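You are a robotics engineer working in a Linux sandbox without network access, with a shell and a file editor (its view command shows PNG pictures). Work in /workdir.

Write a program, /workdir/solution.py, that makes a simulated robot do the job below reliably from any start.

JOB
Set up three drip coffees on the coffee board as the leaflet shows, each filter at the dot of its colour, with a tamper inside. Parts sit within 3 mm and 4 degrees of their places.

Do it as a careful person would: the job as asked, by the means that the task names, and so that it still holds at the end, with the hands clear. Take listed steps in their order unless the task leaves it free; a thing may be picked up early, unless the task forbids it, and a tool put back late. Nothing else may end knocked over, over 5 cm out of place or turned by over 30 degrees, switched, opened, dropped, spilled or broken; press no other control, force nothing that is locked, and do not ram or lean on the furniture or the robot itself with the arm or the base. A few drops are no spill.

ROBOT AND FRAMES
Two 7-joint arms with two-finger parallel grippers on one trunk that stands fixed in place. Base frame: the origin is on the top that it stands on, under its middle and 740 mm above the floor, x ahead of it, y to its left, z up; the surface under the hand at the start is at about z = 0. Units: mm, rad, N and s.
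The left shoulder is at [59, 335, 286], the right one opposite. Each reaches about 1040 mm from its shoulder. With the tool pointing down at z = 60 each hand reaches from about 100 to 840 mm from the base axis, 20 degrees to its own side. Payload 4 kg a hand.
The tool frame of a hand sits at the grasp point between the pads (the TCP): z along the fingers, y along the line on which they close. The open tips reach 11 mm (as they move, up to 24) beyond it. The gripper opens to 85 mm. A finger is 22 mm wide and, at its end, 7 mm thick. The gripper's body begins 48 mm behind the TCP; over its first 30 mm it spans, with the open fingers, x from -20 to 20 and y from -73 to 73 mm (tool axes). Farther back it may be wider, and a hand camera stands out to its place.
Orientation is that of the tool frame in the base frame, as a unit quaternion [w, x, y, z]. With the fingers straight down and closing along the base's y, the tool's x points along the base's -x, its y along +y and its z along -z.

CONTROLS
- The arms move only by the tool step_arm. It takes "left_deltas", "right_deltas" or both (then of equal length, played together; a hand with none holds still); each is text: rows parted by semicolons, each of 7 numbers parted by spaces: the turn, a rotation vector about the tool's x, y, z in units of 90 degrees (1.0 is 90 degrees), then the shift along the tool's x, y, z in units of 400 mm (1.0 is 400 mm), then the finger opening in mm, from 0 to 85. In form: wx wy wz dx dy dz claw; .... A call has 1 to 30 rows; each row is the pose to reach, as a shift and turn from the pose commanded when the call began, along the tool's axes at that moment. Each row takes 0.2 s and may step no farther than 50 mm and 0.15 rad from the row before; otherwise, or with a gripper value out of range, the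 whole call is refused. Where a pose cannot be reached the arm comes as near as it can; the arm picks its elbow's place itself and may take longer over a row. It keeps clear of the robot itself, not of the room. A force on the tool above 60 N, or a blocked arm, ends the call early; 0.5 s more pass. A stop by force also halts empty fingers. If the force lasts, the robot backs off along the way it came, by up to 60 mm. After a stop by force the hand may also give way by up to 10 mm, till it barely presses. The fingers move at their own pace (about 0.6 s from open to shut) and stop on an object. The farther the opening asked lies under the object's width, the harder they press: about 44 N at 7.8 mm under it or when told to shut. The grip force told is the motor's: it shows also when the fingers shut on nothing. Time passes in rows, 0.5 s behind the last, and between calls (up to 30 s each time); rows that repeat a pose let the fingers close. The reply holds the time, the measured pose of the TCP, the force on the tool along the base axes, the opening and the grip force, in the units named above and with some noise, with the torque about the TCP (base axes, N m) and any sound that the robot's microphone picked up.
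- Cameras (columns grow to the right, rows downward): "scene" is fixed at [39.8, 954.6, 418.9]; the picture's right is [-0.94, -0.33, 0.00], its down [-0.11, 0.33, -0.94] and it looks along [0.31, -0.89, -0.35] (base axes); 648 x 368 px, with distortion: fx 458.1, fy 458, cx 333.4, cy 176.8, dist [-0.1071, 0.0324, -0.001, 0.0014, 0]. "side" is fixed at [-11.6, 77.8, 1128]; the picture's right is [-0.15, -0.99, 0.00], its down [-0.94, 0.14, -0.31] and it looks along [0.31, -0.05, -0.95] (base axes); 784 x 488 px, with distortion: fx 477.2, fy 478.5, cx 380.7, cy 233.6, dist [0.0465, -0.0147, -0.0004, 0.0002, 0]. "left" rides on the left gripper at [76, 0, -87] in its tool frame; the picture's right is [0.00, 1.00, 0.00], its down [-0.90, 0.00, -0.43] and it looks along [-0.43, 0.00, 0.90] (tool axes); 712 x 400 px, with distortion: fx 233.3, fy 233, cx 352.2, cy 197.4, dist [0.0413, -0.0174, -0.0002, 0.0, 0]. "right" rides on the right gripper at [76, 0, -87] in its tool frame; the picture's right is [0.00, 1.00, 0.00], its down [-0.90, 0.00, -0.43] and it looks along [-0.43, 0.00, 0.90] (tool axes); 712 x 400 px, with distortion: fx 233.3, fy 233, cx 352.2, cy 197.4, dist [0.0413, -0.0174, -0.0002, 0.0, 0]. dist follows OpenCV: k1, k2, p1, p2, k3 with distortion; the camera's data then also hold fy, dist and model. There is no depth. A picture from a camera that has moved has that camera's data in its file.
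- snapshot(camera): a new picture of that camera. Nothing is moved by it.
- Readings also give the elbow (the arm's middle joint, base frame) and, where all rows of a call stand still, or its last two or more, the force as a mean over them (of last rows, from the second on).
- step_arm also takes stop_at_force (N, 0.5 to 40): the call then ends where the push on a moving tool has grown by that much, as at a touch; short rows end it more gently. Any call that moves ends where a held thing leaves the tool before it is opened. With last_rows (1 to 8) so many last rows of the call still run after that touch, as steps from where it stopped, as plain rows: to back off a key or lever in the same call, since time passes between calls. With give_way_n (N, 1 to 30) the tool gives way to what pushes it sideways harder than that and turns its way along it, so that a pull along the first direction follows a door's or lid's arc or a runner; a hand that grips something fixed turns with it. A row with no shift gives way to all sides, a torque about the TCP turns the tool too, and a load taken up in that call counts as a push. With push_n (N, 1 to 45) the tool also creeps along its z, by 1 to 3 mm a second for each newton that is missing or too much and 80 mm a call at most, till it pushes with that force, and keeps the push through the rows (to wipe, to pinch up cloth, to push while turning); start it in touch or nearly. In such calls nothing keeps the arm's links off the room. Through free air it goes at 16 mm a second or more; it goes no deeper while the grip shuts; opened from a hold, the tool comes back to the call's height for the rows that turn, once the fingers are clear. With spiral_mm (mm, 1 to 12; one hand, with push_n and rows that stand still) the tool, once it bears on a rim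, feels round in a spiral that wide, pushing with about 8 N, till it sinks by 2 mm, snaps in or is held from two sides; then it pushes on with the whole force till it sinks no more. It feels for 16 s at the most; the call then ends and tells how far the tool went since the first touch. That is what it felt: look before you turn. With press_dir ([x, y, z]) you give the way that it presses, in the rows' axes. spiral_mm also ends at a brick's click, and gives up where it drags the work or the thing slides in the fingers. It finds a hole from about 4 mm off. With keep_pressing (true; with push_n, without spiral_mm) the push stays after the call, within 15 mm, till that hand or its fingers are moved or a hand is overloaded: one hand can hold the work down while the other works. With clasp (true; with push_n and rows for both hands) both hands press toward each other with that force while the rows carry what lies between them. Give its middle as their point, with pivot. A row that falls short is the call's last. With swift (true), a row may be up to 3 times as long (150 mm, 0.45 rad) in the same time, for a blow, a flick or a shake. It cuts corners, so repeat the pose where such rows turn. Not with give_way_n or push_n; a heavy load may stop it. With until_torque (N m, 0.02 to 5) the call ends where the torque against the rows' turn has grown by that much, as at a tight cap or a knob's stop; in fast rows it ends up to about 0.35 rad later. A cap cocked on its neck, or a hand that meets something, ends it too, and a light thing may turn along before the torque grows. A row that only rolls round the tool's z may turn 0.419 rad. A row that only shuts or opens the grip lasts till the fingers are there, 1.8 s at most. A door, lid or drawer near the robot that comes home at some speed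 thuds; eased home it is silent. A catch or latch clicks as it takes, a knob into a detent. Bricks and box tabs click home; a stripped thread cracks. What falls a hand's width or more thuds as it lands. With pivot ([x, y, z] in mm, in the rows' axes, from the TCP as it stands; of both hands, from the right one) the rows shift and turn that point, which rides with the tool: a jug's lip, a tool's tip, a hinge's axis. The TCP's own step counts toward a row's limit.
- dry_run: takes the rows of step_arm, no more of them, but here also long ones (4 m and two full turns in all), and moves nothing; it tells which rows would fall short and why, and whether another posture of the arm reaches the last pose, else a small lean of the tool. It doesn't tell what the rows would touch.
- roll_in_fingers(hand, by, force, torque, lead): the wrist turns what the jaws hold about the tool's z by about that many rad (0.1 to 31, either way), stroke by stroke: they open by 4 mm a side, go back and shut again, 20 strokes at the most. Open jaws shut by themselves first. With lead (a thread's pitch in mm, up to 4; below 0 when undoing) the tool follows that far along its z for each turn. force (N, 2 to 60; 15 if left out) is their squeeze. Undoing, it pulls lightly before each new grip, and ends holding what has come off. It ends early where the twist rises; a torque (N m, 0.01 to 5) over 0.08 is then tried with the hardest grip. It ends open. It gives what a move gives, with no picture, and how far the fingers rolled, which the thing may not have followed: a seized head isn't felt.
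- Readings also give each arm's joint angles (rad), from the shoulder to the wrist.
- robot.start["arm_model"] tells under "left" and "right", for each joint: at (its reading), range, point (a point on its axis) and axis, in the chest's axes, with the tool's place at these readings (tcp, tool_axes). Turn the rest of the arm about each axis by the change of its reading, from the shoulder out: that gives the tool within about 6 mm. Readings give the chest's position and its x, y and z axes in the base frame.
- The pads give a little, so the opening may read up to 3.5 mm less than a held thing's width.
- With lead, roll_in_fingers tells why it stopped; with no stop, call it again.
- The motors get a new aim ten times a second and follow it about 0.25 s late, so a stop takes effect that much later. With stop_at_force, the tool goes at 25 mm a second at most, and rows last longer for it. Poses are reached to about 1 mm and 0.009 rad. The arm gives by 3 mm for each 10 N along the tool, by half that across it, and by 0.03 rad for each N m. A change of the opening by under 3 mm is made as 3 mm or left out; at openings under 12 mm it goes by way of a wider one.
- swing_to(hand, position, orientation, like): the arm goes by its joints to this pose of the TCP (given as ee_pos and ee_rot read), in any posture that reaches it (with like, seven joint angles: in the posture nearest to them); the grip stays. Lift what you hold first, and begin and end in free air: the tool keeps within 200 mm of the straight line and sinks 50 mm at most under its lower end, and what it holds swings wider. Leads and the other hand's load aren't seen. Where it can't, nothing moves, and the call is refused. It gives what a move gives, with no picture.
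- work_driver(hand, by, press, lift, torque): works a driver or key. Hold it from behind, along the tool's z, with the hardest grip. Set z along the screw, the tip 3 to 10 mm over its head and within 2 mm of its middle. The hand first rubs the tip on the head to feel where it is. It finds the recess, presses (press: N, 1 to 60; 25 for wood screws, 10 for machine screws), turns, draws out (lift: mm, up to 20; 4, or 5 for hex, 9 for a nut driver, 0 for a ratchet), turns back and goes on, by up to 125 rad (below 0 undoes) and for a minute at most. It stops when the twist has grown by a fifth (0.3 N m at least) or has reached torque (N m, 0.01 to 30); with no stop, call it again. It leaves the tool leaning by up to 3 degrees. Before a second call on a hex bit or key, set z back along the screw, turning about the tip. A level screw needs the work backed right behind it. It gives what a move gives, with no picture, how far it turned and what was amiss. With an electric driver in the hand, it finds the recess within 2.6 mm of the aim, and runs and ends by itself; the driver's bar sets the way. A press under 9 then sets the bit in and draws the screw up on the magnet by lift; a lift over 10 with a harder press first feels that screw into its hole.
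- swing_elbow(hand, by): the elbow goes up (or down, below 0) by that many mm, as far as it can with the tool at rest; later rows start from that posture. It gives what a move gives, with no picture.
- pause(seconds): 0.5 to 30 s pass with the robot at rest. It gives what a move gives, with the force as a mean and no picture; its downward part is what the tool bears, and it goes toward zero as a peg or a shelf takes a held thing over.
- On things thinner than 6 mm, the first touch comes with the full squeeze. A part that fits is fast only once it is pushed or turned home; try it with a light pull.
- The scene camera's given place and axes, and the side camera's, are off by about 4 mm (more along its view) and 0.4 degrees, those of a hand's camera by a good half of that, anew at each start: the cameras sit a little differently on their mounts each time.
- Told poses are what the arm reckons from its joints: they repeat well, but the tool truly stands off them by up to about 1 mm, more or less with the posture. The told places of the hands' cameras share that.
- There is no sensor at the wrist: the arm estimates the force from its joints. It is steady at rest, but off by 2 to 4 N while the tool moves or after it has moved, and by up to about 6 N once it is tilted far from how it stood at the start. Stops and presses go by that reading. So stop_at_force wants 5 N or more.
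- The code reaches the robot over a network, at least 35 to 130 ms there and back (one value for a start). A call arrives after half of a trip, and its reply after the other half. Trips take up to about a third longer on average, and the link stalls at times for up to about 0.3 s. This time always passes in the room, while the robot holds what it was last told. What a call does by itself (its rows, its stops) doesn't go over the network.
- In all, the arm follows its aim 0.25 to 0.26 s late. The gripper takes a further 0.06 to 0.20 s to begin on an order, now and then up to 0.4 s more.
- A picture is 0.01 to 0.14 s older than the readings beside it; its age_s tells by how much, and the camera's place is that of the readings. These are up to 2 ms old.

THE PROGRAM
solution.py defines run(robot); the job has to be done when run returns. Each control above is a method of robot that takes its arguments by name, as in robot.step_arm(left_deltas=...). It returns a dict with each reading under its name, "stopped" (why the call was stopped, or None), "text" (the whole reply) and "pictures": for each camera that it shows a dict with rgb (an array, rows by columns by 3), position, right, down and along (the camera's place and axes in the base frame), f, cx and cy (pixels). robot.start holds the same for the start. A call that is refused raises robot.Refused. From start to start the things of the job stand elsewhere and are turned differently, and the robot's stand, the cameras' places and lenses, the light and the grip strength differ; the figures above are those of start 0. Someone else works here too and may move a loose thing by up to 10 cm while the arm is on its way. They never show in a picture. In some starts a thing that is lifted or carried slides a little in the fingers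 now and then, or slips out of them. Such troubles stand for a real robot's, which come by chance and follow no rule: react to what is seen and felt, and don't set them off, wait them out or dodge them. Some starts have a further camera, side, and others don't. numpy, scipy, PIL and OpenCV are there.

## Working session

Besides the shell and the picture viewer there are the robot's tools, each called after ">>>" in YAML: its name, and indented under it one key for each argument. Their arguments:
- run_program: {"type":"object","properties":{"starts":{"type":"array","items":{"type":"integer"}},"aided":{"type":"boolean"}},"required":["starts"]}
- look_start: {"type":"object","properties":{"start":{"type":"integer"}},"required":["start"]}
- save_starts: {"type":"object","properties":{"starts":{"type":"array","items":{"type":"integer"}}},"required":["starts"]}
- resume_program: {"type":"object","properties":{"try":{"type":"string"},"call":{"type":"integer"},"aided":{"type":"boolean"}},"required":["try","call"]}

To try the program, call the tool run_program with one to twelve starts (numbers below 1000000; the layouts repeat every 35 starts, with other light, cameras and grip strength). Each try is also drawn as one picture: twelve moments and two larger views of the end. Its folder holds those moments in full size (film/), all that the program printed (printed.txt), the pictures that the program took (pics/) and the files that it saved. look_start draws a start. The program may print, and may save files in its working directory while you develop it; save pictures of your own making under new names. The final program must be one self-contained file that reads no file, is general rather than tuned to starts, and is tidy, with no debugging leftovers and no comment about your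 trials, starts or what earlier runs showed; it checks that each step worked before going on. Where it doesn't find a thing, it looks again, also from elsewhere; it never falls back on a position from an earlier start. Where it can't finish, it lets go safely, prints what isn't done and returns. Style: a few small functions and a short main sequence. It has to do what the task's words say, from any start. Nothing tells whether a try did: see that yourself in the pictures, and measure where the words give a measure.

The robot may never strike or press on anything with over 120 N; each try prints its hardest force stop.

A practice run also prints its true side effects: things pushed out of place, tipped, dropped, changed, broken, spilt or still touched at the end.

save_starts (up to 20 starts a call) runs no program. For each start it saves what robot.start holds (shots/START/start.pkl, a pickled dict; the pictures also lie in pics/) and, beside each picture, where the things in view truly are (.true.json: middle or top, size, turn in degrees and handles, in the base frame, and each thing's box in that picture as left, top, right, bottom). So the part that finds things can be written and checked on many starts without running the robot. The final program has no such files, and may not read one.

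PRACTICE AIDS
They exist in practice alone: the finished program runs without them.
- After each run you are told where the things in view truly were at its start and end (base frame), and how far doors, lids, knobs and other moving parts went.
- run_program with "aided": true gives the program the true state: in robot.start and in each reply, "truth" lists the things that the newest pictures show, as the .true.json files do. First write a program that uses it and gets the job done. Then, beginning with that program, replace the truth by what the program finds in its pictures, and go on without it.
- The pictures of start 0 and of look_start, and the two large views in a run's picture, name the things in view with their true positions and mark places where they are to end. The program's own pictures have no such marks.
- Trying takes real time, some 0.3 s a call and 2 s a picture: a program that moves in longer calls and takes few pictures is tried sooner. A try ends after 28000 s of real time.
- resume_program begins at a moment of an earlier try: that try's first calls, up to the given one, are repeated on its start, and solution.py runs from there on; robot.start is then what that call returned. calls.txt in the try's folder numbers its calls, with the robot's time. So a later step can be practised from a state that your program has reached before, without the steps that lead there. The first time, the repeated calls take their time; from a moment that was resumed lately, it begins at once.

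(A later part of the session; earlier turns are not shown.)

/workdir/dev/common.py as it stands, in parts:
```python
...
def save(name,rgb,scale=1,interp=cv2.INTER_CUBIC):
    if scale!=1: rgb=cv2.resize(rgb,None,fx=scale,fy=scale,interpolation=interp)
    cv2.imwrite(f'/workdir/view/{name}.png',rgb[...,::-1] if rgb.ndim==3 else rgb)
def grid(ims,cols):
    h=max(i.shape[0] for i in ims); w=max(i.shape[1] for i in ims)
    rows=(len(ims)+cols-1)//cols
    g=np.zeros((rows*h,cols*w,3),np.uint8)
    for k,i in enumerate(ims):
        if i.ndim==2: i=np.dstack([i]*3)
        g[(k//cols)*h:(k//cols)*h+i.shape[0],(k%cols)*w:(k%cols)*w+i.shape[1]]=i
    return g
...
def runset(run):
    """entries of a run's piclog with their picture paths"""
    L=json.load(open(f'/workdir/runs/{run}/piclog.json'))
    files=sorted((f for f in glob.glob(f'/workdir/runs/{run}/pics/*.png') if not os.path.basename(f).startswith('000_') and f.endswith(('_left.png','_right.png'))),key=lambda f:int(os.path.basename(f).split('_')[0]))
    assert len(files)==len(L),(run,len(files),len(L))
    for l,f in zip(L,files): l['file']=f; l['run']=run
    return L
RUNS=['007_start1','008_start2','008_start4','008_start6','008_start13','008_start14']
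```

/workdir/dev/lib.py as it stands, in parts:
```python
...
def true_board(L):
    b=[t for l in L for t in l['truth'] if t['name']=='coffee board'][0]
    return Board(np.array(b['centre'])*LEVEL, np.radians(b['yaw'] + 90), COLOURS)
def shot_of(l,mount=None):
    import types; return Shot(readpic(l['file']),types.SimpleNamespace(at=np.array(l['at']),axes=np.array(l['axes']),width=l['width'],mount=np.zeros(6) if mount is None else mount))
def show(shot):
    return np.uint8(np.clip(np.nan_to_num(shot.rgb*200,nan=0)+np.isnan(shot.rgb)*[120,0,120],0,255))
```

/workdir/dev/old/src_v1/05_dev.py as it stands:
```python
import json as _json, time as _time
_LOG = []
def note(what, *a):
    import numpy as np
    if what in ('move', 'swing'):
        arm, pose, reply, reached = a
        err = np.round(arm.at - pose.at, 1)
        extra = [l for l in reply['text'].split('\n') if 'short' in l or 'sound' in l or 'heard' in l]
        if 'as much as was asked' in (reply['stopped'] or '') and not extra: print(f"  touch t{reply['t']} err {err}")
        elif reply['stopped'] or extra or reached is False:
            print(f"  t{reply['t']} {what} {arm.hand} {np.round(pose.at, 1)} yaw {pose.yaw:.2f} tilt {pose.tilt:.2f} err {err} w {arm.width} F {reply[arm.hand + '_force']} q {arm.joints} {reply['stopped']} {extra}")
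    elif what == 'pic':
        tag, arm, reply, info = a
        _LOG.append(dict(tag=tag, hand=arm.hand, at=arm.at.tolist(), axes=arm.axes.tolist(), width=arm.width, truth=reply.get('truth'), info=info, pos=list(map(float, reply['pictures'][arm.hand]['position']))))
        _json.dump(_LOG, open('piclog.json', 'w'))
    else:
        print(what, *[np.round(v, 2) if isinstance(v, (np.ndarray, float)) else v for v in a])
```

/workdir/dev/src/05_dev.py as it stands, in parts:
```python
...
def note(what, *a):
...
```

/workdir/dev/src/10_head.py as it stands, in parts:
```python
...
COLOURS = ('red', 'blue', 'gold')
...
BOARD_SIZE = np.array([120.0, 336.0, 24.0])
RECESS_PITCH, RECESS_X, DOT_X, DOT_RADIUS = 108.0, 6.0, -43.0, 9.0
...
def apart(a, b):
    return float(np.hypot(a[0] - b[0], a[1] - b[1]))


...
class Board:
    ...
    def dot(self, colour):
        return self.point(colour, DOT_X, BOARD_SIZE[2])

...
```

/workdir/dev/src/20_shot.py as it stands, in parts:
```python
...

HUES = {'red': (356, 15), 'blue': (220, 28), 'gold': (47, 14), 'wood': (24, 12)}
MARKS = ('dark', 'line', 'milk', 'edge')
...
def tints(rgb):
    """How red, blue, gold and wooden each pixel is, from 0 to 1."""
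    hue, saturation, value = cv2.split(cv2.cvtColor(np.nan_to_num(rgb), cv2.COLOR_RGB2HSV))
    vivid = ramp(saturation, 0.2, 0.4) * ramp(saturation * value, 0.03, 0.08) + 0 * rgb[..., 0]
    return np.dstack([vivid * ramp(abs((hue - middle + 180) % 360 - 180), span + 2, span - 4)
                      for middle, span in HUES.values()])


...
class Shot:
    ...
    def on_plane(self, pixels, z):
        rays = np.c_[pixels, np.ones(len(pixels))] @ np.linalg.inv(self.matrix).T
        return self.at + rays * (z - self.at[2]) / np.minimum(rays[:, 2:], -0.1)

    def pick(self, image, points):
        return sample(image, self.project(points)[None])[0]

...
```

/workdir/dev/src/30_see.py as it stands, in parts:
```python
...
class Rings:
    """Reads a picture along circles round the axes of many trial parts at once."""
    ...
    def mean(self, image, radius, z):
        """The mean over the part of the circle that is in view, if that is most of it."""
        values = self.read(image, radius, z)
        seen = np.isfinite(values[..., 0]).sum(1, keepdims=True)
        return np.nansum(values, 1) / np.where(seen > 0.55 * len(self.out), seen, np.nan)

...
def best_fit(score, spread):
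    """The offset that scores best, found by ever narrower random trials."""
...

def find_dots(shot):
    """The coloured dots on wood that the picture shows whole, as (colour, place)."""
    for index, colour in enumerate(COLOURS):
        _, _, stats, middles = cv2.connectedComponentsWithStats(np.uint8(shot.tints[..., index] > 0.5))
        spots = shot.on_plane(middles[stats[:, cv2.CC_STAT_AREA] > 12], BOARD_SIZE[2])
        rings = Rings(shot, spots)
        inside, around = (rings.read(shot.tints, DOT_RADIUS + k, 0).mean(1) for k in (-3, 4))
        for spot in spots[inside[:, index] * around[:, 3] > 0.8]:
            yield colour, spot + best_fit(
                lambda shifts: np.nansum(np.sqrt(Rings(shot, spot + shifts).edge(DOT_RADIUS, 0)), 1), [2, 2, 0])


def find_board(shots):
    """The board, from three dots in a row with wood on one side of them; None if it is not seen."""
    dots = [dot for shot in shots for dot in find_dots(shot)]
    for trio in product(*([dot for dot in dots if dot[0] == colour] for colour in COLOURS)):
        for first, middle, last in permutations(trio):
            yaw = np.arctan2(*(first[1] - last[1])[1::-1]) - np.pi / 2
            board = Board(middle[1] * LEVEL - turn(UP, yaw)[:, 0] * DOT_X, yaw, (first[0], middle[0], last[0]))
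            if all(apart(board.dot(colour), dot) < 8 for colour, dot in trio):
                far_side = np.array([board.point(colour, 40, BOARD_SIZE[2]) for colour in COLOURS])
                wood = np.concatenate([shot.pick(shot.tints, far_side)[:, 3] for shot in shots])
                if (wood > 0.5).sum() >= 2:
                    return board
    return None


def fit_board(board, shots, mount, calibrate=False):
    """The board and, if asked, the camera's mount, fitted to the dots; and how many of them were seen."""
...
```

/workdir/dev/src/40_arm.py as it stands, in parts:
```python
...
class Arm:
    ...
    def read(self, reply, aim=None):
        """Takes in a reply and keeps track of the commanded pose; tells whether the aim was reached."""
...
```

```bash
cd /workdir/dev; cat src/70_job.py src/05_dev.py
```

```text
# ---------------------------------------------------------------- the job

SURVEY = [(320, 1.3, 0.25), (480, 0.7, 0), (320, 0.35, 0.25), (480, 0.1, 0),  # radius, bearing and tilt
          (480, -0.5, 0), (320, -0.5, 0.25), (320, -1.3, 0.25)]
ATTEMPTS = 8
TOLERANCE = 2.0


class Job:
    def __init__(self, robot):
        self.arms = [Arm(robot, 'left'), Arm(robot, 'right')]
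        self.table = Table()
        self.planner = Planner(self.table, self.arms)
        self.last_seen = None  # where to look first for a part that has gone missing

    def park(self, arm):
        """Takes the arm out to its own side, with the elbow up."""
        rest = arm.from_polar(350, 1.25)
        if np.linalg.norm(rest.at - arm.at) < 10:
            return
        before = arm.from_polar(370, 1.05)
        try:
            arm.follow(self.planner.way(arm, before) if self.table.leaflet else
                       arm.line(arm.pose, arm.pose.raised(HIGH)) + arm.arc(arm.pose.raised(HIGH), before))
        except Trouble:
            arm.play(arm.line(arm.pose, arm.pose.raised(HIGH)))
        arm.swing(rest)

    def engage(self, arm):
        """Clears the table for this arm."""
        for other in self.arms:
            if other is not arm or abs(arm.joints[2]) > 0.7:
                self.park(other)

    def travel(self, arm, goal):
        arm.follow(self.planner.way(arm, goal))

    def overlook(self, arm, pose):
        """A picture from a pose that is high above everything."""
        self.engage(arm)
        arm.follow(self.planner.way(arm, pose) if arm.at[2] < HIGH - 5 else arm.arc(arm.pose, pose))
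        return arm.look()

    def sweep(self, twist):
        """Pictures of the whole table, each with the arm that took it."""
        for arm, (radius, bearing, tilt) in product(self.arms, SURVEY):
            yield arm, self.overlook(arm, arm.from_polar(radius, bearing, HIGH, twist, tilt * np.cos(twist)))

    def survey(self):
        """Finds the board, the leaflet and the parts, and calibrates the hands' cameras."""
        for arm in self.arms:
            self.park(arm)
        pictures = []
        for twist in (0.35, 1.9):
            pictures += self.sweep(twist)
            self.table.board = find_board([shot for _, shot in pictures])
            if self.table.board:
                break
        else:
            raise Trouble('the board was not found')
        self.locate_leaflet()
        for arm in self.arms[::-1]:
            self.calibrate(arm)
        for arm, shot in pictures:
            shot.remount(arm.mount)
        self.table.take_in([shot for _, shot in pictures])
        note('surveyed', self.table)  # DEV
        if len(self.table.loose) <= len(STEPS) * len(COLOURS):
            self.table.take_in([shot for _, shot in self.sweep(1.9)])

    def locate_leaflet(self):
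        for arm, shift in product(self.arms[::-1], ([120, 0, HIGH], [40, 0, HIGH], [120, 150, HIGH], [120, -150, HIGH])):
            poses = [Pose(self.table.board.middle + shift + [0, y, 0], 0.0, -0.45) for y in (-20, 20)]
            if arm.reaches(poses) and abs(arm.polar(poses[0])[3] - np.pi) < np.pi:
                self.table.leaflet = find_leaflet(*(self.overlook(arm, pose) for pose in poses))
                if self.table.leaflet:
                    return
        raise Trouble('the leaflet was not found')

    def calibrate(self, arm):
        """Fits the camera's mount to pictures of the dots, taken while the hand turns over the board."""
        self.engage(arm)
        middle, shots = self.table.board.middle, []
        for z, twist in ((270, 0.3), (145, 0.3), (145, 1.87), (145, 3.44), (145, 5.0), (270, 3.44)):
            pose = Pose(middle + UP * z, arm.yaw_at(middle, twist))
            self.travel(arm, pose)
            shots.append(arm.look())
        self.table.board, arm.mount, count = fit_board(self.table.board, shots, arm.mount, calibrate=True)
        if count < 8:
            raise Trouble('too few dots were seen to calibrate a camera')

    def views_of(self, point):
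        """Pictures of a spot from several sides."""
        for twist in (0.35, 2.0, 4.0):
            for arm in sorted(self.arms, key=lambda arm: (bool(not arm.held), apart(arm.shoulder, point))):
                radius, bearing = arm.polar(Pose(point, 0))[:2]
                pose = arm.from_polar(np.clip(radius, 320, 560), bearing, HIGH, twist)
                if abs(bearing) < 1.7 and arm.reaches([pose]):
                    yield arm, self.overlook(arm, pose)
                    break

    def find(self, seat):
        """The nearest loose part for this seat; if none is known, the table is searched for one."""
        def known():
            return [part for part in self.table.loose if part.is_like(seat)]
        hint, self.last_seen = self.last_seen, None
        if hint is not None:
            for _, shot in self.views_of(hint):
                self.table.take_in([shot])
                if not self.table.lacks(seat):
                    break
        for _, shot in () if known() else chain(self.sweep(0.35), self.sweep(1.9)):
            self.table.take_in([shot])
            if known():
                break
        if not known():
            raise Missing(f'no upright {seat} was found')
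        return min(known(), key=lambda part: apart(part.foot, seat.foot))

    def approach(self, arm, part, pose):
        """Comes down over the part, looking twice; tells whether the planned grip still holds."""
        kind, planned = KINDS[part.kind], part.foot
        self.engage(arm)
        arm.claw = kind.opening
        self.travel(arm, pose.backed(self.table.free_height + 25 - pose.at[2]))
        for rise in (None, kind.height - kind.tips + 12):
            if rise:
                arm.go(pose.backed(rise))
            note('tag', 'near' if rise else 'far', part)  # DEV
            shot = arm.look()
            if part not in self.table.take_in([shot]):
                self.table.loose.remove(part)
                self.last_seen = part.foot
                arm.go(pose.backed(self.table.free_height))
                raise Trouble(f'the {part} is not where it was')
            part.foot = measure(shot, part, [4, 4, 0, 0]).foot
            note('vs', 'near' if rise else 'far', part, arm)  # DEV
            pose = grip_pose(part, pose.yaw, pose.tilt)
            if apart(part.foot, planned) > 8 or self.planner.grip_gap(arm, part, pose) < 0:
                return False
        return True

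    def grip(self, arm, part, yaw, tilt):
        """Takes the part from just above it and lifts it clear."""
        kind, pose = KINDS[part.kind], grip_pose(part, yaw, tilt)
        above = pose.backed(kind.height - kind.tips + 4)
        arm.go(above)
        if arm.feel(pose):
            arm.fingers(kind.width - 10)
            note('tag', 'grip', part)  # DEV
            seen = measure(arm.look(), part, [6, 6, 0, 0], yaw, [1, 1, 0, 0])
            note('vs', 'grip', seen, arm)  # DEV
            if -4.5 < arm.width - kind.width < 2.5 and seen.score > 0.5:
                self.table.loose = [other for other in self.table.loose if other is not part]
                arm.held = in_tool(seen, arm.at, arm.axes)
                arm.held.foot[1] = 0
                return arm.go(pose.backed(max(self.table.free_height - part.foot[2], 10)))
            arm.fingers(kind.opening)
        arm.go(above, above.backed(30))
        raise Trouble(f'the {part} was not gripped')

    def fetch(self, part, foot, max_tilt):
        """Picks the part up for that place; returns the arm, or None if no grip serves both places."""
        for _ in range(ATTEMPTS):
            plan = self.planner.transfer(part, foot, max_tilt)
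            if not plan:
                return None
            arm, pose = plan
            if self.approach(arm, part, pose):
                self.grip(arm, part, pose.yaw, pose.tilt)
                return arm
        raise Trouble(f'the {part} does not stay put')

    def watch_load(self, arm, shot):
        """Follows the held part if it has slid or turned in the fingers."""
        load = arm.load
        seen = measure(shot, load, [6, 1.5, 12, 0.15], arm.pose.yaw, [1.5, 1, 0.3, 40])
        note('held', load, seen, arm)  # DEV
        if seen.score > 0.6 and max(np.linalg.norm(seen.foot - load.foot), np.linalg.norm(seen.top - load.top)) > 1.5:
            arm.held = in_tool(seen, arm.at, arm.axes)
            arm.held.foot[1] = 0

    def carry(self, arm, foot):
        """Takes the held part to where the camera sees its place; returns that picture."""
        cost, yaw = self.planner.best_setting(arm, arm.held, foot)
        if cost == np.inf:
            raise Trouble(f'the {arm.held} cannot be brought to its place as it is held')
        self.travel(arm, self.planner.viewpoint(arm.held, foot, yaw))
        note('tag', 'view', arm.load)  # DEV
        shot = arm.look()
        self.watch_load(arm, shot)
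        return shot

    def aim(self, arm, kind, colour):
        """Carries the held part to its stack and measures where exactly its foot has to go."""
        for _ in range(3):
            shot = self.carry(arm, self.table.board.seat(kind, colour).foot)
            self.table.board, _, dots = fit_board(self.table.board, [shot], arm.mount)
            foot = self.table.board.seat(kind, colour).foot
            if kind not in GOES_INTO and dots:
                return foot
            if kind in GOES_INTO:
                below = measure(shot, self.table.board.seat(GOES_INTO[kind], colour), [6, 6, 0, 0])
                note('vs', 'below', below, arm, foot)  # DEV
                if below.score > 0.6:
                    return foot + ((below.foot - foot) - np.clip((below.foot - foot) / 3, -0.5, 0.5)) * LEVEL
            shots = [shot for _, shot in self.views_of(self.table.board.middle)]
            self.table.board = find_board(shots) or self.table.board
        raise Trouble(f'the place for the {arm.held} was not seen')

    def lower(self, arm, foot):
        """Lowers the held part onto that foot; if it is stopped at another height, it is lifted again."""
        plunge, start = KINDS[arm.held.kind].plunge, arm.pose

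        def over(rise):
            return setting_pose(arm.held, foot + UP * rise, start.yaw)
        arm.go(over(0).raised(start.at[2]), over(plunge + 12))
        note('tag', 'hover', arm.load)  # DEV
        self.watch_load(arm, arm.look())
        arm.go(over(plunge + 4))
        arm.feel(over(-6))
        note('seated', arm.load, foot)  # DEV
        if abs(arm.load.foot[2] - foot[2]) < 3.5:
            return True
        arm.go(arm.pose.raised(start.at[2]))
        return False

    def release(self, arm):
        """Opens the fingers a little and draws the hand up clear of the part."""
        part, arm.held = arm.load, None
        arm.fingers(KINDS[part.kind].width + (7 if part.kind in KNOBBED else 12))
        arm.go(arm.pose.raised(max(part.top[2] + 50, self.table.free_height + 25)))

    def inspect(self, arm, seat):
        """The part as it is seen at its seat, or None if it is not there."""
        pose = arm.pose.raised(seat.top[2] + 50)
        arm.go(pose, pose.watching(seat.top))
        note('tag', 'check', seat)  # DEV
        shot = arm.look()
        seen = measure(shot, seat, [8, 8, 0, 0])
        if seat.kind in KNOBBED:
            seen.score = Rings(shot, seen.foot[None]).roundness(seat.kind, edge=1)[0]
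        note('vs', 'check', seen, arm, seat.foot)  # DEV
        return seen if seen.score > 0.6 else None

    def set_in(self, arm, kind, colour):
        """Sets the held part into its stack, and again if it does not sit true."""
        for _ in range(4):
            seat = replace(self.table.board.seat(kind, colour), foot=self.aim(arm, kind, colour))
            try:
                if not self.lower(arm, seat.foot):
                    continue
                self.release(arm)
            except Dropped as drop:
                print(drop)
            self.last_seen = seat.foot
            seen = self.inspect(arm, seat)
            if not seen:
                raise Trouble(f'the {seat} is not in its place')
            self.last_seen = None
            if apart(seen.foot, seat.foot) < TOLERANCE:
                self.table.stacks[colour] += (kind,)
                return
            arm.claw = KINDS[kind].width + (10 if kind == 'tamper' else 20)
            arm.go(grip_pose(seen, arm.pose.yaw, arm.pose.tilt).backed(arm.at[2] - seen.top[2]))
            self.grip(arm, seen, arm.pose.yaw, arm.pose.tilt)
        raise Trouble(f'the {arm.held} does not go into its place')

    def set_aside(self, arm, spots):
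        """Stands the held part on the first of the spots that it can be brought to."""
        for spot in spots:
            if self.planner.best_setting(arm, arm.held, spot)[0] < 5:
                self.carry(arm, spot)
                if self.lower(arm, spot):
                    self.table.loose.append(replace(arm.load, foot=spot, axis=UP, score=0))
                    return self.release(arm)
        raise Trouble(f'no spot was found to set the {arm.held} down')

    def restage(self, part, seat):
        """Moves a part to a spot from which it can be taken to its seat in one go."""
        self.table.loose.remove(part)
        spots = (spot for spot in self.planner.free_spots() if self.planner.transfer(part, spot, np.inf)
                 and self.planner.transfer(replace(part, foot=spot), seat.foot, KINDS[part.kind].max_tilt))
        spot = next(spots, None)
        self.table.loose.append(part)
        if spot is None:
            raise Missing(f'the {part} is out of reach')
        arm = self.fetch(part, spot, np.inf)
        if arm:
            self.set_aside(arm, [spot])

    def empty_hands(self):
        for arm in self.arms:
            if arm.held:
                self.set_aside(arm, self.planner.free_spots())

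    def install(self, kind, colour):
        """Puts one part in its place, and starts over after a slip or a miss."""
        for _ in range(ATTEMPTS):
            try:
                self.empty_hands()
                seat = self.table.board.seat(kind, colour)
                part = self.find(seat)
                arm = self.fetch(part, seat.foot, KINDS[kind].max_tilt)
                if arm:
                    return self.set_in(arm, kind, colour)
                self.restage(part, seat)
            except Missing as trouble:
                return print(trouble)
            except Trouble as trouble:
                print(f'{trouble}; trying again')
                if isinstance(trouble, Dropped):
                    self.last_seen = trouble.part.foot

    def finish(self):
        """Sets down what is still held, clears the hands away and tells what is not done."""
        for step in (self.empty_hands, *(partial(self.park, arm) for arm in self.arms)):
            try:
                step()
            except Trouble as trouble:
                print(trouble)
        left = [f'{kind} at the {colour} dot' for kind, colour in product(STEPS, COLOURS)
                if kind not in self.table.stacks[colour]]
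        print('Not done: ' + ', '.join(left) if left else 'All three coffees are set up.')


def run(robot):
    job = Job(robot)
    try:
        job.survey()
        for (layer, kind), colour in product(enumerate(STEPS), COLOURS):
            if job.table.stacks[colour] == STEPS[:layer]:
                job.install(kind, colour)
    except Trouble as trouble:
        print(trouble)
    job.finish()
    note('end')  # DEV
import json as _json, time as _time, builtins as _b
_LOG = []; _S = dict(tag='look', info=None, truth=None, t=0, t0=_time.time(), j3=0)
_NAMES = {'glass': 'small coffee glass', 'plate': 'drip plate', 'cup': 'filter cup', 'tamper': 'coffee tamper', 'lid': 'filter lid', 'tin': 'coffee tin'}
def _true(part, truth=None):
    import numpy as np
    ts = [t for t in truth or _S['truth'] or [] if _NAMES[part.kind] in t['name'] and (part.colour or '') in t['name']]
    if not ts: return None, None
    mid = (part.foot + part.top) / 2
    t = min(ts, key=lambda t: np.linalg.norm(np.array(t['centre']) - mid))
    return mid - t['centre'], t['tilt']
def _f(v, n=1):
    import numpy as np
    return 'None' if v is None else '[' + ' '.join(f'{x:.{n}f}' for x in np.atleast_1d(v)) + ']'
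def note(what, *a):
    import numpy as np
    if what in ('move', 'swing'):
        arm, pose, reply, reached = a; _S['t'] = reply['t']
        extra = [l[:120] for l in reply['text'].split('\n') if 'short' in l or 'heard' in l]
        if abs(arm.joints[2]) > 0.7: print(f"  t{reply['t']} DRIFT {arm.hand} {_f(arm.joints, 2)}")
        if 'as much as was asked' in (reply['stopped'] or '') and not extra: pass
        elif reply['stopped'] or extra or not reached:
            print(f"  t{reply['t']} ODD {what} {arm.hand} {_f(pose.at)} yaw {pose.yaw:.2f} tilt {pose.tilt:.2f} err {_f(arm.at - pose.at)} w {arm.width} F {reply[arm.hand + '_force']} q {_f(arm.joints, 2)} {reply['stopped']} {extra}")
    elif what == 'tag':
        _S['tag'] = a[0]; p = a[1]; _S['info'] = dict(kind=p.kind, colour=p.colour, foot=p.foot.tolist(), axis=p.axis.tolist())
    elif what == 'pic':
        arm, reply = a; _S['truth'] = reply.get('truth')
        _LOG.append(dict(tag=_S['tag'], hand=arm.hand, at=arm.at.tolist(), axes=arm.axes.tolist(), width=arm.width, truth=reply.get('truth'), info=_S['info'], mount=arm.mount.tolist(), t=_S['t']))
        _S['tag'] = 'look'; _S['info'] = None
        _json.dump(_LOG, open('piclog.json', 'w'))
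    elif what == 'cand':
        pass
    elif what == 'dots':
        n, res, x, cal = a
        if cal or n == 0 or abs(x[:2]).max() > 1.2: print('  dots', n, 'rms', round(float(res[:2 * n].std()), 2) if n else '', _f(x[:2]), _f(np.degrees(x[2]), 2), (_f(x[3:6]), _f(np.degrees(x[6:]), 2)) if cal else '')
    elif what == 'shift':
        old, new = a
        if np.linalg.norm(old.foot - new.foot) > 8: print(f"  t{_S['t']} MOVED {old} {_f(old.foot, 0)} -> {_f(new.foot, 0)} score {new.score:.2f} err {_f(_true(new)[0])}")
    elif what == 'new':
        if _S.get('surveyed'): print(f"  t{_S['t']} NEW {a[0]} {_f(a[0].foot, 0)} {a[0].score:.2f} err {_f(_true(a[0])[0])}")
    elif what == 'surveyed':
        T = a[0]; _S['surveyed'] = True; truth = [t for l in _LOG for t in l['truth'] or []]
        print('board', _f(T.board.middle), round(np.degrees(T.board.yaw), 2), T.board.order, 'leaflet', _f(T.leaflet.front, 0), round(np.degrees(T.leaflet.yaw), 1), 'parts', len(T.loose), 't', _S['t'])
        print('  ' + '; '.join(f"{p} {_f(p.foot[:2], 0)} {p.score:.2f}" + (f" e{np.linalg.norm(_true(p, truth)[0]):.0f}" if truth and _true(p, truth)[0] is not None else '') for p in T.loose))
    elif what == 'plan':
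        part, best, cost = a
        print(f"t{_S['t']} plan {part} {_f(part.foot, 0)}", best and (best[0].hand, _f(best[0].polar(best[1]), 2)), round(float(cost), 2))
    elif what == 'vs':
        tag, part, arm = a[:3]; e, tilt = _true(part); R = turn(UP, arm.pose.yaw)
        print(f"  {tag} {part} score {part.score:.2f} err {_f(None if e is None else e @ R)} tilt {tilt}" + (f" off {_f((part.foot - a[3])[:2])}" if len(a) > 3 else '') + (f" w {arm.width} in tool {_f(arm.axes.T @ (part.foot - arm.at))}" if tag == 'grip' else ''))
    elif what == 'held':
        load, seen, arm = a; R = turn(UP, arm.pose.yaw); e, tilt = _true(seen)
        d = (seen.foot - load.foot) @ R
        print(f"  held {'SLID' if np.linalg.norm(d) > 1.5 else ''} {_f(d)} lean {np.degrees((seen.axis - load.axis) @ R[:, 0]):.1f} score {seen.score:.2f} err {_f(None if e is None else e @ R)} tilt {tilt} tool tilt {arm.pose.tilt:.2f}")
    elif what == 'seated':
        print(f"  seated {a[0]} {_f(a[0].foot - a[1])}")
    elif what == 'end':
        print('robot time', _S['t'], 'wall', round(_time.time() - _S['t0']), 'cpu', round(_time.process_time())); print('.' * 1400)
    else:
        print(' ', what, *a)
```

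```bash
cd /workdir/dev; cat common.py lib.py t_b.py; ls /workdir/runs; ls /workdir/runs/009_start13 /workdir/runs/009_start13/pics | head -70; cat /workdir/runs/009_start13/printed.txt | cut -c1-250 | head -60
```

```text
import pickle, json, glob, os, numpy as np, cv2
def load(s): return pickle.load(open(f'/workdir/shots/{s}/start.pkl','rb'))
def truth(s):
    out={}
    for f in glob.glob(f'/workdir/shots/{s}/pics/*.true.json'):
        for t in json.load(open(f))['things']:
            out[(t['name'],tuple(t['centre']))]=t
    return list(out.values())
def save(name,rgb,scale=1,interp=cv2.INTER_CUBIC):
    if scale!=1: rgb=cv2.resize(rgb,None,fx=scale,fy=scale,interpolation=interp)
    cv2.imwrite(f'/workdir/view/{name}.png',rgb[...,::-1] if rgb.ndim==3 else rgb)
def grid(ims,cols):
    h=max(i.shape[0] for i in ims); w=max(i.shape[1] for i in ims)
    rows=(len(ims)+cols-1)//cols
    g=np.zeros((rows*h,cols*w,3),np.uint8)
    for k,i in enumerate(ims):
        if i.ndim==2: i=np.dstack([i]*3)
        g[(k//cols)*h:(k//cols)*h+i.shape[0],(k%cols)*w:(k%cols)*w+i.shape[1]]=i
    return g
from scipy.spatial.transform import Rotation as Rot
def qmat(q): return Rot.from_quat([q[1], q[2], q[3], q[0]]).as_matrix()
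def readpic(path):
    p=json.load(open(path[:-4]+'.json')); p={k:(np.array(v) if isinstance(v,list) else v) for k,v in p.items()}
    p['rgb']=cv2.imread(path)[...,::-1].copy(); return p
def proj(p,X):
    R=np.array([p['right'],p['down'],p['along']]); c=(X-p['position'])@R.T
    x,y=c[...,0]/c[...,2],c[...,1]/c[...,2]; k1,k2,p1,p2,k3=p['dist']; r2=x*x+y*y; g=1+k1*r2+k2*r2*r2+k3*r2**3
    return np.stack([p['f']*(x*g+2*p1*x*y+p2*(r2+2*x*x))+p['cx'],p['fy']*(y*g+p1*(r2+2*y*y)+2*p2*x*y)+p['cy']],-1)
def rect(p,x0,x1,y0,y1,z,s):
    X,Y=np.meshgrid(np.arange(x1,x0,-s),np.arange(y1,y0,-s),indexing='ij')
    uv=proj(p,np.dstack([X,Y,np.full(X.shape,z)])).astype(np.float32)
    return cv2.remap(p['rgb'],uv[...,0],uv[...,1],cv2.INTER_CUBIC)
def ray(p,uv):
    K=np.array([[p['f'],0,p['cx']],[0,p['fy'],p['cy']],[0,0,1]])
    n=cv2.undistortPointsIter(np.array(uv,float).reshape(-1,1,2),K,np.array(p['dist'],float),None,None,(3,30,1e-9)).reshape(-1,2)
    d=np.c_[n,np.ones(len(n))]@np.array([p['right'],p['down'],p['along']]); return d/np.linalg.norm(d,axis=1,keepdims=True)
def tri(obs):
    A=np.zeros((3,3));b=np.zeros(3)
    for p,uv in obs:
        d=ray(p,uv)[0];M=np.eye(3)-np.outer(d,d);A+=M;b+=M@p['position']
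    return np.linalg.solve(A,b)
def runset(run):
    """entries of a run's piclog with their picture paths"""
    L=json.load(open(f'/workdir/runs/{run}/piclog.json'))
    files=sorted((f for f in glob.glob(f'/workdir/runs/{run}/pics/*.png') if not os.path.basename(f).startswith('000_') and f.endswith(('_left.png','_right.png'))),key=lambda f:int(os.path.basename(f).split('_')[0]))
    assert len(files)==len(L),(run,len(files),len(L))
    for l,f in zip(L,files): l['file']=f; l['run']=run
    return L
RUNS=['007_start1','008_start2','008_start4','008_start6','008_start13','008_start14']
import glob, os, sys
from common import *
_src=''.join(open(f'/workdir/dev/src/{n}').read() for n in ['10_head.py','20_shot.py','30_see.py','40_arm.py','50_room.py'] if os.path.exists(f'/workdir/dev/src/{n}'))
import linecache; linecache.cache['SRC']=(len(_src),None,_src.splitlines(True),'SRC')
def note(*a): pass
exec(compile(_src,'SRC','exec'))
NAMES = {'small coffee glass': 'glass', 'drip plate': 'plate', 'filter cup': 'cup', 'coffee tamper': 'tamper', 'filter lid': 'lid'}
def true_parts(truth):
    out = []
    for t in truth:
        for n, k in NAMES.items():
            if t['name'].endswith(n):
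                c = t['name'].split()[0]
                p = Part(k, c if c in COLOURS else None, np.array(t['centre']) - UP * KINDS[k].height / 2); p.tilt = t['tilt']
                if abs(p.foot[2]) < 1: p.foot[2] = 0
                out.append(p)
        if t['name'].startswith('coffee tin'):
            p=Part('tin', None, np.array(t['centre']) * [1, 1, 0]); p.tilt=0; out.append(p)
    return out
def true_board(L):
    b=[t for l in L for t in l['truth'] if t['name']=='coffee board'][0]
    return Board(np.array(b['centre'])*LEVEL, np.radians(b['yaw'] + 90), COLOURS)
def shot_of(l,mount=None):
    import types; return Shot(readpic(l['file']),types.SimpleNamespace(at=np.array(l['at']),axes=np.array(l['axes']),width=l['width'],mount=np.zeros(6) if mount is None else mount))
def show(shot):
    return np.uint8(np.clip(np.nan_to_num(shot.rgb*200,nan=0)+np.isnan(shot.rgb)*[120,0,120],0,255))
from lib import *
import time
np.set_printoptions(suppress=True,precision=1,linewidth=200)
for r in RUNS:
    L=runset(r); tb=true_board(L); t0=time.time()
    b=find_board([shot_of(l) for l in L if l['tag']=='survey'])
    lf=find_leaflet(*[shot_of(l) for l in L if l['tag']=='leaflet'])
    t=[t for l in L for t in l['truth'] if t['name']=='leaflet'][0]
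    Rz=turn(UP,np.radians(t['yaw']+90)); front=np.array(t['centre'])*[1,1,0]-Rz[:,0]*96
    b2,m,n=fit_board(b,[shot_of(l) for l in L if l['hand']=='left' and l['tag']=='calib'],np.zeros(6),True)
    print(r,b.order,b.middle-tb.middle,round(np.degrees(b.yaw),1),b2.middle-tb.middle,m[:3],n,'leaf',lf and (lf.front-front,round(np.degrees(lf.yaw)-t['yaw']-90,1)),round(time.time()-t0,1))
002_start1
004_start0
005_start0
006_start1
007_start1
008_start13
008_start14
008_start2
008_start4
008_start6
009_start13
009_start3
/workdir/runs/009_start13:
calls.txt
film
film.png
piclog.json
pics
printed.txt
solution.py

/workdir/runs/009_start13/pics:
000_left.json
000_left.png
000_right.json
000_right.png
000_scene.json
000_scene.png
000_side.json
000_side.png
008_left.json
008_left.png
011_left.json
011_left.png
013_left.json
013_left.png
015_left.json
015_left.png
018_left.json
018_left.png
020_left.json
020_left.png
026_left.json
026_left.png
031_right.json
031_right.png
034_right.json
034_right.png
036_right.json
036_right.png
038_right.json
038_right.png
041_right.json
041_right.png
043_right.json
043_right.png
045_right.json
045_right.png
052_right.json
052_right.png
054_right.json
054_right.png
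057_right.json
057_right.png
059_right.json
059_right.png
062_right.json
062_right.png
064_right.json
064_right.png
067_right.json
067_right.png
069_right.json
069_right.png
076_left.json
076_left.png
078_left.json
078_left.png
081_left.json
081_left.png
083_left.json
083_left.png
  t26.0 DRIFT left [-0.12 0.26 -0.70 1.61 0.07 1.54 2.69]
  t36.9 DRIFT left [0.48 0.36 -1.04 1.59 0.18 1.57 2.55]
  t60.0 DRIFT right [0.50 0.34 -0.99 1.60 0.16 1.56 2.58]
  t81.1 DRIFT right [0.68 0.72 -0.93 1.20 0.56 1.48 2.44]
  t83.3 DRIFT right [0.67 0.84 -0.86 1.42 0.66 1.18 2.35]
  dots 8 rms 0.07 [0.4 2.8] [-0.13] ('[1.4 1.3 -3.3]', '[-0.36 0.17 0.03]')
  t114.6 DRIFT left [-0.16 0.04 -0.84 1.96 0.04 1.15 2.81]
  t116.8 DRIFT left [-0.01 0.33 -0.82 2.21 0.36 0.74 2.45]
  dots 6 rms 0.03 [1.0 -2.7] [0.28] ('[0.1 0.1 -1.1]', '[-0.09 -0.09 -0.04]')
too few dots were seen to calibrate a camera
  t139.0 DRIFT left [-0.44 0.17 0.73 1.67 -0.12 1.35 2.94]
Not done: glass at the red dot, glass at the blue dot, glass at the gold dot, plate at the red dot, plate at the blue dot, plate at the gold dot, cup at the red dot, cup at the blue dot, cup at the gold dot, tamper at the red dot, tamper at the blue 
robot time 141.9 wall 181 cpu 3
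..........................................................................................................................................................................................................................................................
```

```bash
cd /workdir/dev; export OMP_NUM_THREADS=1 OPENBLAS_NUM_THREADS=1; cat > t_dots.py <<'E'
from lib import *
import sys
np.set_printoptions(suppress=True,precision=2,linewidth=200)
ims=[]
for r in ['009_start13','009_start3']:
    L=runset(r); tb=true_board(L)
    for l in L[-12:]:
        s=shot_of(l)
        out=[]
        for c in COLOURS:
            # nearest true dot of any order
            d=tb.dot(c)
            rings=Rings(s,d[None])
            i=rings.read(s.rgb,4,0)[0]; a=rings.read(s.rgb,14,0)[0]
            if np.isfinite(i).all() and np.isfinite(a).all():
                hi=cv2.cvtColor(i.mean(0)[None,None],cv2.COLOR_RGB2HSV)[0,0]; ha=cv2.cvtColor(a.mean(0)[None,None],cv2.COLOR_RGB2HSV)[0,0]
                out.append(f'in {hi} ar {ha}')
        print(r,l['hand'],len(list(find_dots(s))),' | '.join(out))
        ims.append(show(s))
save('dots',grid(ims,4),0.6)
E
python3 t_dots.py
```

```text
009_start13 right 3 in [3.4  0.59 0.79] ar [19.71  0.44  0.64] | in [224.62   0.55   0.82] ar [19.47  0.37  0.6 ] | in [39.91  0.57  0.98] ar [21.72  0.39  0.61]
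009_start13 right 2 in [222.78   0.6    0.86] ar [21.89  0.43  0.61] | in [39.77  0.57  0.99] ar [21.4   0.39  0.61]
009_start13 right 3 in [0.43 0.59 0.8 ] ar [22.47  0.46  0.59] | in [222.86   0.6    0.87] ar [22.23  0.45  0.6 ] | in [39.95  0.58  0.98] ar [24.01  0.47  0.62]
009_start13 right 0 in [0.   0.51 0.84] ar [18.98  0.3   0.7 ] | in [226.64   0.41   0.85] ar [10.13  0.18  0.72] | in [34.42  0.43  0.92] ar [25.44  0.3   0.78]
009_start13 right 0 in [3.61 0.46 0.84] ar [12.7   0.24  0.77] | in [229.49   0.37   0.8 ] ar [2.23 0.13 0.71] | in [36.2   0.46  0.93] ar [23.07  0.22  0.75]
009_start13 right 1 in [1.75 0.5  0.81] ar [16.83  0.31  0.7 ] | in [230.55   0.34   0.8 ] ar [1.31 0.14 0.69] | in [34.97  0.45  0.89] ar [25.45  0.32  0.74]
009_start13 left 3 in [1.15 0.61 0.86] ar [22.19  0.48  0.65] | in [223.37   0.6    0.87] ar [21.18  0.44  0.62] | in [39.68  0.59  1.04] ar [23.44  0.44  0.63]
009_start13 left 3 in [1.07 0.63 0.87] ar [23.18  0.51  0.65] | in [222.35   0.64   0.89] ar [23.19  0.51  0.62] | in [40.35  0.62  1.06] ar [23.28  0.47  0.64]
009_start13 left 0 in [223.41   0.58   0.88] ar [19.65  0.36  0.65]
009_start13 left 0 in [224.21   0.52   0.88] ar [15.68  0.26  0.7 ] | in [38.45  0.5   1.03] ar [17.13  0.25  0.72]
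009_start13 left 0 in [359.93   0.51   0.85] ar [17.3  0.3  0.7] | in [223.9    0.5    0.92] ar [14.63  0.23  0.73] | in [39.15  0.53  1.03] ar [19.22  0.31  0.69]
009_start13 left 0 in [359.64   0.47   0.86] ar [15.19  0.26  0.74] | in [223.88   0.5    0.88] ar [14.54  0.24  0.71] | in [38.12  0.48  1.02] ar [17.96  0.24  0.73]
009_start3 right 3 in [4.21 0.62 0.78] ar [20.43  0.52  0.62] | in [224.5    0.56   0.83] ar [20.8   0.43  0.59] | in [40.28  0.6   0.96] ar [23.57  0.48  0.58]
009_start3 right 3 in [3.05 0.61 0.79] ar [21.59  0.51  0.61] | in [222.73   0.63   0.86] ar [23.2   0.52  0.59] | in [40.66  0.63  0.97] ar [22.67  0.49  0.58]
009_start3 right 2 in [222.98   0.61   0.88] ar [21.98  0.45  0.63]
009_start3 right 0 in [360.     0.53   0.84] ar [19.24  0.31  0.69] | in [224.25   0.49   0.91] ar [15.95  0.23  0.74] | in [37.48  0.5   1.  ] ar [21.75  0.3   0.72]
009_start3 right 0 in [1.47 0.52 0.83] ar [16.05  0.29  0.73] | in [225.1    0.47   0.89] ar [14.05  0.19  0.74] | in [39.06  0.53  1.01] ar [19.18  0.26  0.69]
009_start3 right 1 in [359.81   0.5    0.84] ar [16.75  0.28  0.71] | in [225.14   0.46   0.88] ar [13.36  0.22  0.72] | in [37.47  0.49  1.  ] ar [21.84  0.3   0.72]
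009_start3 left 3 in [1.17 0.61 0.79] ar [22.36  0.49  0.58] | in [223.4    0.6    0.85] ar [21.47  0.46  0.6 ] | in [39.    0.57  0.98] ar [23.96  0.48  0.61]
009_start3 left 3 in [0.99 0.62 0.8 ] ar [23.36  0.51  0.58] | in [222.42   0.63   0.88] ar [23.09  0.51  0.61] | in [39.87  0.6   1.01] ar [23.29  0.49  0.61]
009_start3 left 1 in [222.64   0.6    0.87] ar [21.68  0.43  0.63]
009_start3 left 0 in [1.03 0.53 0.83] ar [17.06  0.29  0.72] | in [224.6    0.49   0.88] ar [14.    0.2   0.73] | in [38.6   0.52  1.01] ar [17.82  0.24  0.71]
009_start3 left 0 in [0.31 0.55 0.82] ar [19.28  0.33  0.66] | in [224.17   0.48   0.89] ar [14.36  0.23  0.72] | in [37.53  0.48  0.98] ar [21.05  0.29  0.71]
009_start3 left 0 in [2.07 0.49 0.82] ar [14.97  0.27  0.74] | in [225.55   0.44   0.83] ar [8.82 0.16 0.7 ] | in [37.63  0.47  0.97] ar [19.95  0.23  0.71]
```

View /workdir/view/dots.png

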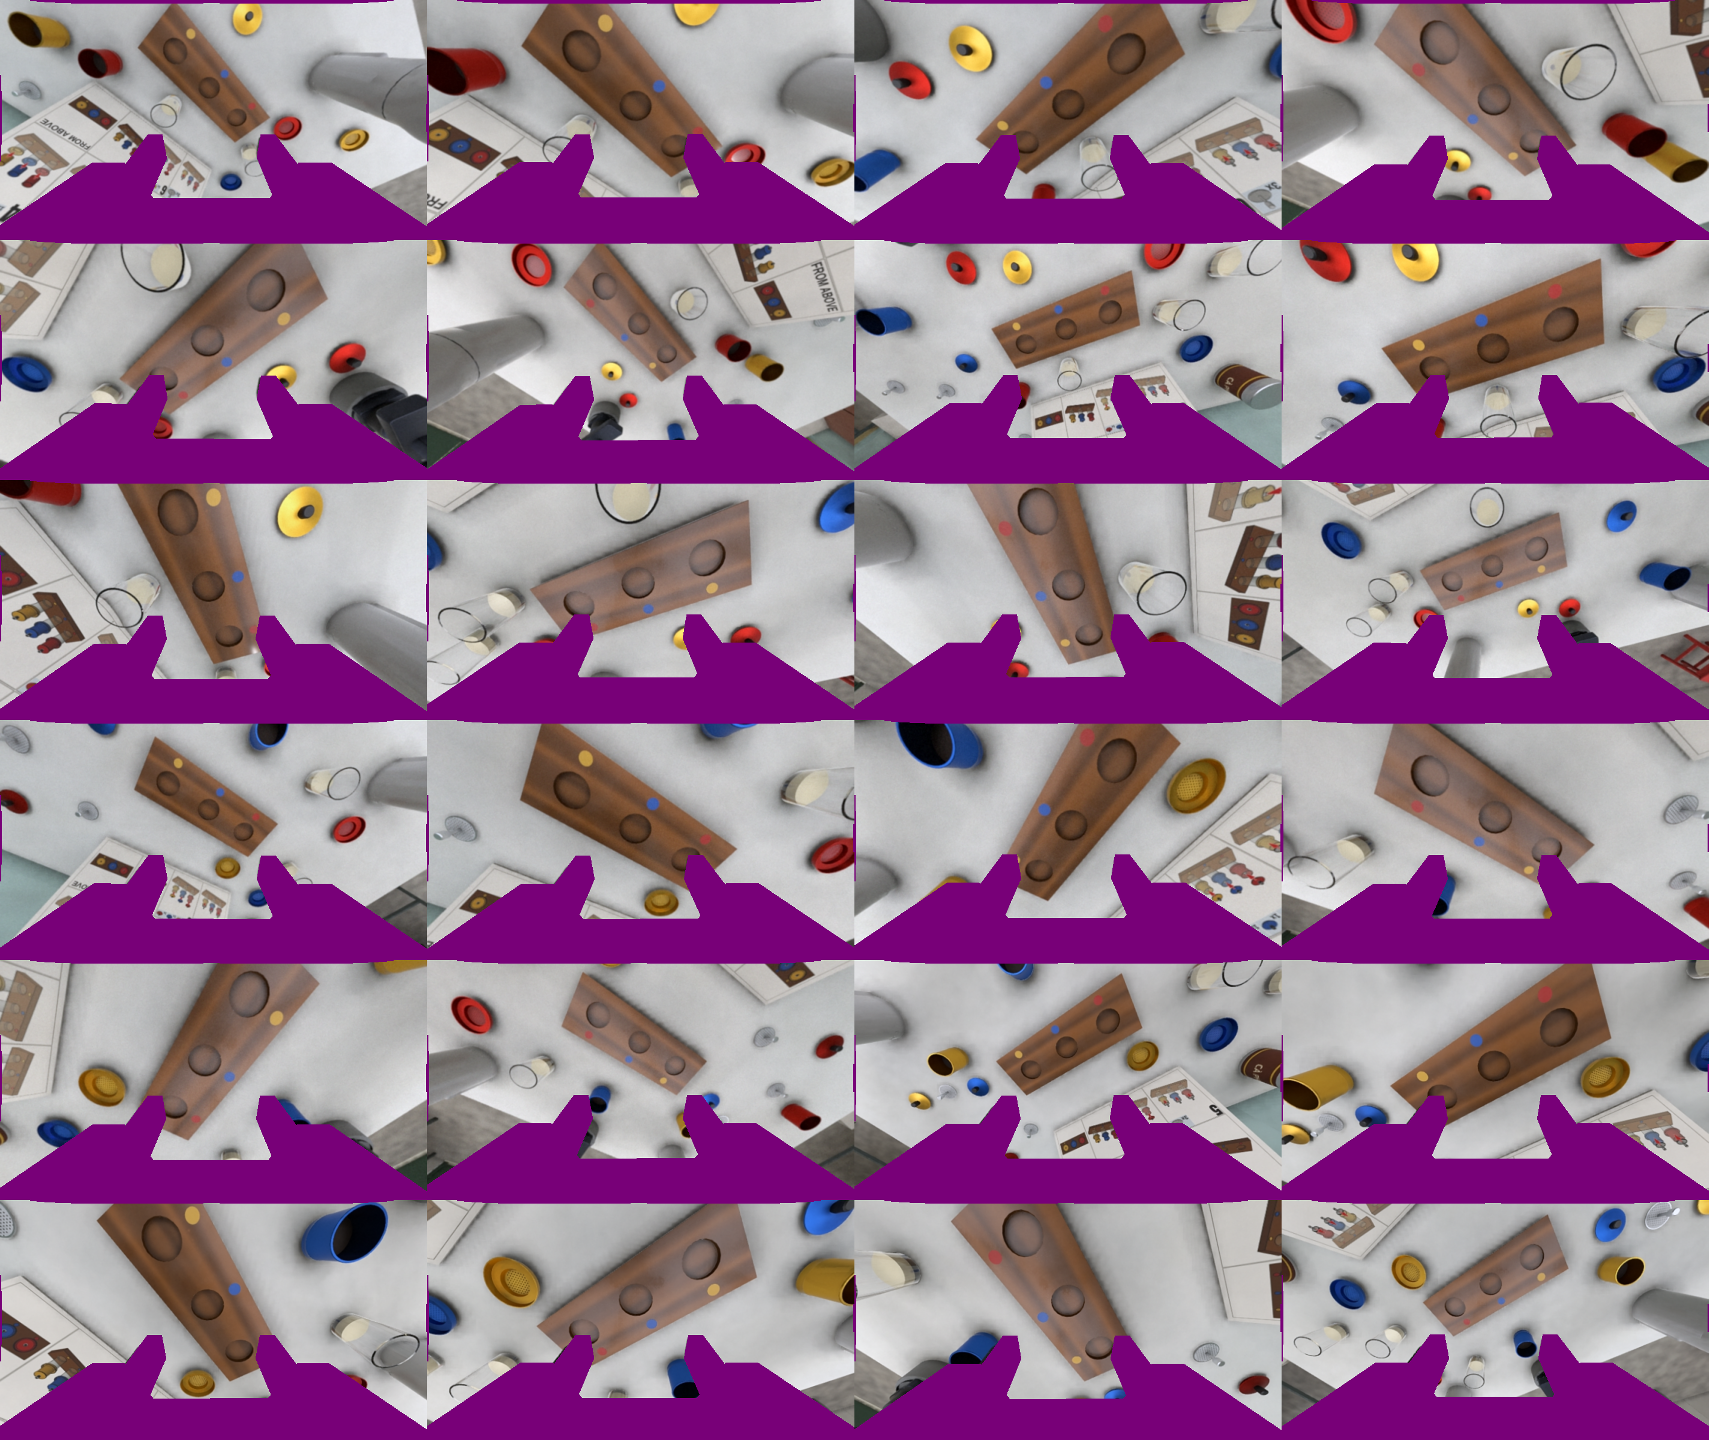

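```bash
cd /workdir/dev; export OMP_NUM_THREADS=1 OPENBLAS_NUM_THREADS=1; python3 - <<'E'
import re
p='src/30_see.py'; s=open(p).read()
old=s[s.index('def find_dots'):s.index('def find_board')]
new='''def find_dots(shot):
    """The coloured dots that the picture shows whole, as (colour, place)."""
    for index, colour in enumerate(COLOURS):
        _, _, stats, middles = cv2.connectedComponentsWithStats(np.uint8(shot.tints[..., index] > 0.5))
        spots = shot.on_plane(middles[stats[:, cv2.CC_STAT_AREA] > 12], BOARD_SIZE[2])
        inside, around = (Rings(shot, spots).read(shot.tints, DOT_RADIUS + k, 0).mean(1)[:, index] for k in (-3, 4))
        for spot in spots[inside - around > 0.6]:
            spot += best_fit(lambda shifts: np.nansum(Rings(shot, spot + shifts).edge(DOT_RADIUS, 0) ** 0.5, 1), [2, 2, 0])
            edge = Rings(shot, spot[None]).edge(DOT_RADIUS, 0)
            note('dot', colour, spot, edge)  # DEV
            if np.mean(edge > 0.03) > 0.9:
                yield colour, spot


'''
s=s.replace(old,new)
s=s.replace('''                wood = np.concatenate([shot.pick(shot.tints, far_side)[:, 3] for shot in shots])
                if (wood > 0.5).sum() >= 2:
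''','''                red, _, blue = np.vstack([shot.pick(shot.rgb, far_side) for shot in shots]).T
                if (red - blue > 0.07).sum() > (red - blue < 0.07).sum():
''')
open(p,'w').write(s)
p='src/20_shot.py'; s=open(p).read()
s=s.replace("'gold': (47, 14)","'gold': (46, 16)")
open(p,'w').write(s)
p='src/70_job.py'; s=open(p).read()
s=s.replace("abs(arm.joints[2]) > 0.7","abs(arm.joints[2]) > 1.3")
open(p,'w').write(s)
p='src/05_dev.py'; s=open(p).read()
s=s.replace("abs(arm.joints[2]) > 0.7","abs(arm.joints[2]) > 1.3").replace("elif what == 'cand':","elif what in ('cand', 'dot'):")
open(p,'w').write(s)
E
cat > t_dots.py <<'E'
import lib
from lib import *
np.set_printoptions(suppress=True,precision=2,linewidth=200)
log=[]
lib.note=lambda w,*a: log.append(a) if w=='dot' else None
for r in ['009_start13','009_start3']+RUNS:
    L=runset(r); tb=true_board(L)
    good=[];bad=[]
    for l in L[:40]:
        s=shot_of(l); log.clear(); list(find_dots(s))
        for c,spot,e in log:
            d=min(apart(spot,tb.dot(k)) for k in COLOURS)
            (good if d<12 else bad).append((np.mean(e>0.03),np.nanmedian(e)))
    good=np.array(good);bad=np.array(bad).reshape(-1,2)
    print(r,len(good),(good[:,0]>0.9).sum(),np.sort(good[:,0])[:8],np.sort(good[:,1])[:4],'bad',len(bad),(bad[:,0]>0.9).sum())
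    if r.startswith('009'):
        b=find_board([shot_of(l) for l in L[:14]])
        for hand in ('right','left'):
            b2,m,n=fit_board(b,[shot_of(l) for l in L[-12:] if l['hand']==hand],np.zeros(6),True)
            print('  ',b.order,b2.middle-tb.middle,np.degrees(b2.yaw-tb.yaw),m[:3],np.degrees(m[3:]),n)
E
python3 t_dots.py; python3 t_b.py
```

```text
009_start13 46 46 [1. 1. 1. 1. 1. 1. 1. 1.] [0.1  0.11 0.11 0.11] bad 71 35
   ('red', 'blue', 'gold') [1.26 1.04 0.  ] -0.08192970652353124 [ 1.53  1.25 -3.28] [-0.38  0.1   0.02] 17
   ('red', 'blue', 'gold') [-0.56  0.19  0.  ] 0.19802229936642352 [ 0.36 -2.85 -2.51] [-0.15  0.   -0.04] 16
009_start3 47 47 [1. 1. 1. 1. 1. 1. 1. 1.] [0.09 0.1  0.1  0.1 ] bad 53 24
   ('red', 'blue', 'gold') [ 0.54 -0.28  0.  ] -0.06484587561618349 [ 0.5   1.55 -1.78] [-0.12  0.28  0.11] 17
   ('red', 'blue', 'gold') [0.26 0.55 0.  ] -0.21385406988389818 [1.11 1.2  0.04] [-0.26  0.2   0.04] 16
007_start1 62 62 [0.96 0.96 1.   1.   1.   1.   1.   1.  ] [0.07 0.08 0.09 0.09] bad 67 39
008_start2 64 64 [1. 1. 1. 1. 1. 1. 1. 1.] [0.09 0.1  0.11 0.11] bad 53 29
008_start4 65 65 [1. 1. 1. 1. 1. 1. 1. 1.] [0.1  0.11 0.11 0.12] bad 77 37
008_start6 62 62 [0.98 0.98 1.   1.   1.   1.   1.   1.  ] [0.09 0.1  0.1  0.1 ] bad 73 40
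008_start13 55 55 [1. 1. 1. 1. 1. 1. 1. 1.] [0.09 0.09 0.11 0.11] bad 78 38
008_start14 79 79 [1. 1. 1. 1. 1. 1. 1. 1.] [0.08 0.1  0.1  0.11] bad 70 43
007_start1 ('red', 'blue', 'gold') [-0.8 -4.1  0. ] -0.6 [-0.  -0.9  0. ] [ 2.6 -1.2  1.2] 15 leaf (array([-5., -4.,  0.]), np.float64(0.6)) 2.7
008_start2 ('red', 'blue', 'gold') [ 0.9 -1.1  0. ] -0.1 [ 0.6 -0.3  0. ] [-0.  -1.3  3. ] 15 leaf (array([-4.1,  0.6,  0. ]), np.float64(0.0)) 2.3
008_start4 ('red', 'blue', 'gold') [-3.3  1.1  0. ] -0.2 [-0.6 -0.3  0. ] [-0.4  1.4 -3. ] 15 leaf (array([-0.8, -0.5,  0. ]), np.float64(-0.7)) 2.4
008_start6 ('red', 'blue', 'gold') [-0.7  2.3  0. ] 0.3 [0.4 0.7 0. ] [-0.  -0.8 -0.6] 15 leaf (array([-3. , -0.2,  0. ]), np.float64(0.6)) 2.6
008_start13 ('red', 'blue', 'gold') [ 2.3 -0.4  0. ] 0.2 [-0.6  0.1  0. ] [ 0.9 -2.9 -2.6] 15 leaf (array([3.3, 0.5, 0. ]), np.float64(0.0)) 2.6
008_start14 ('red', 'blue', 'gold') [ 1.  -0.3  0. ] 0.0 [-0.8 -0.1  0. ] [-0.  -0.5 -3.4] 15 leaf (array([1.9, 0.9, 0. ]), np.float64(0.1)) 2.5
```

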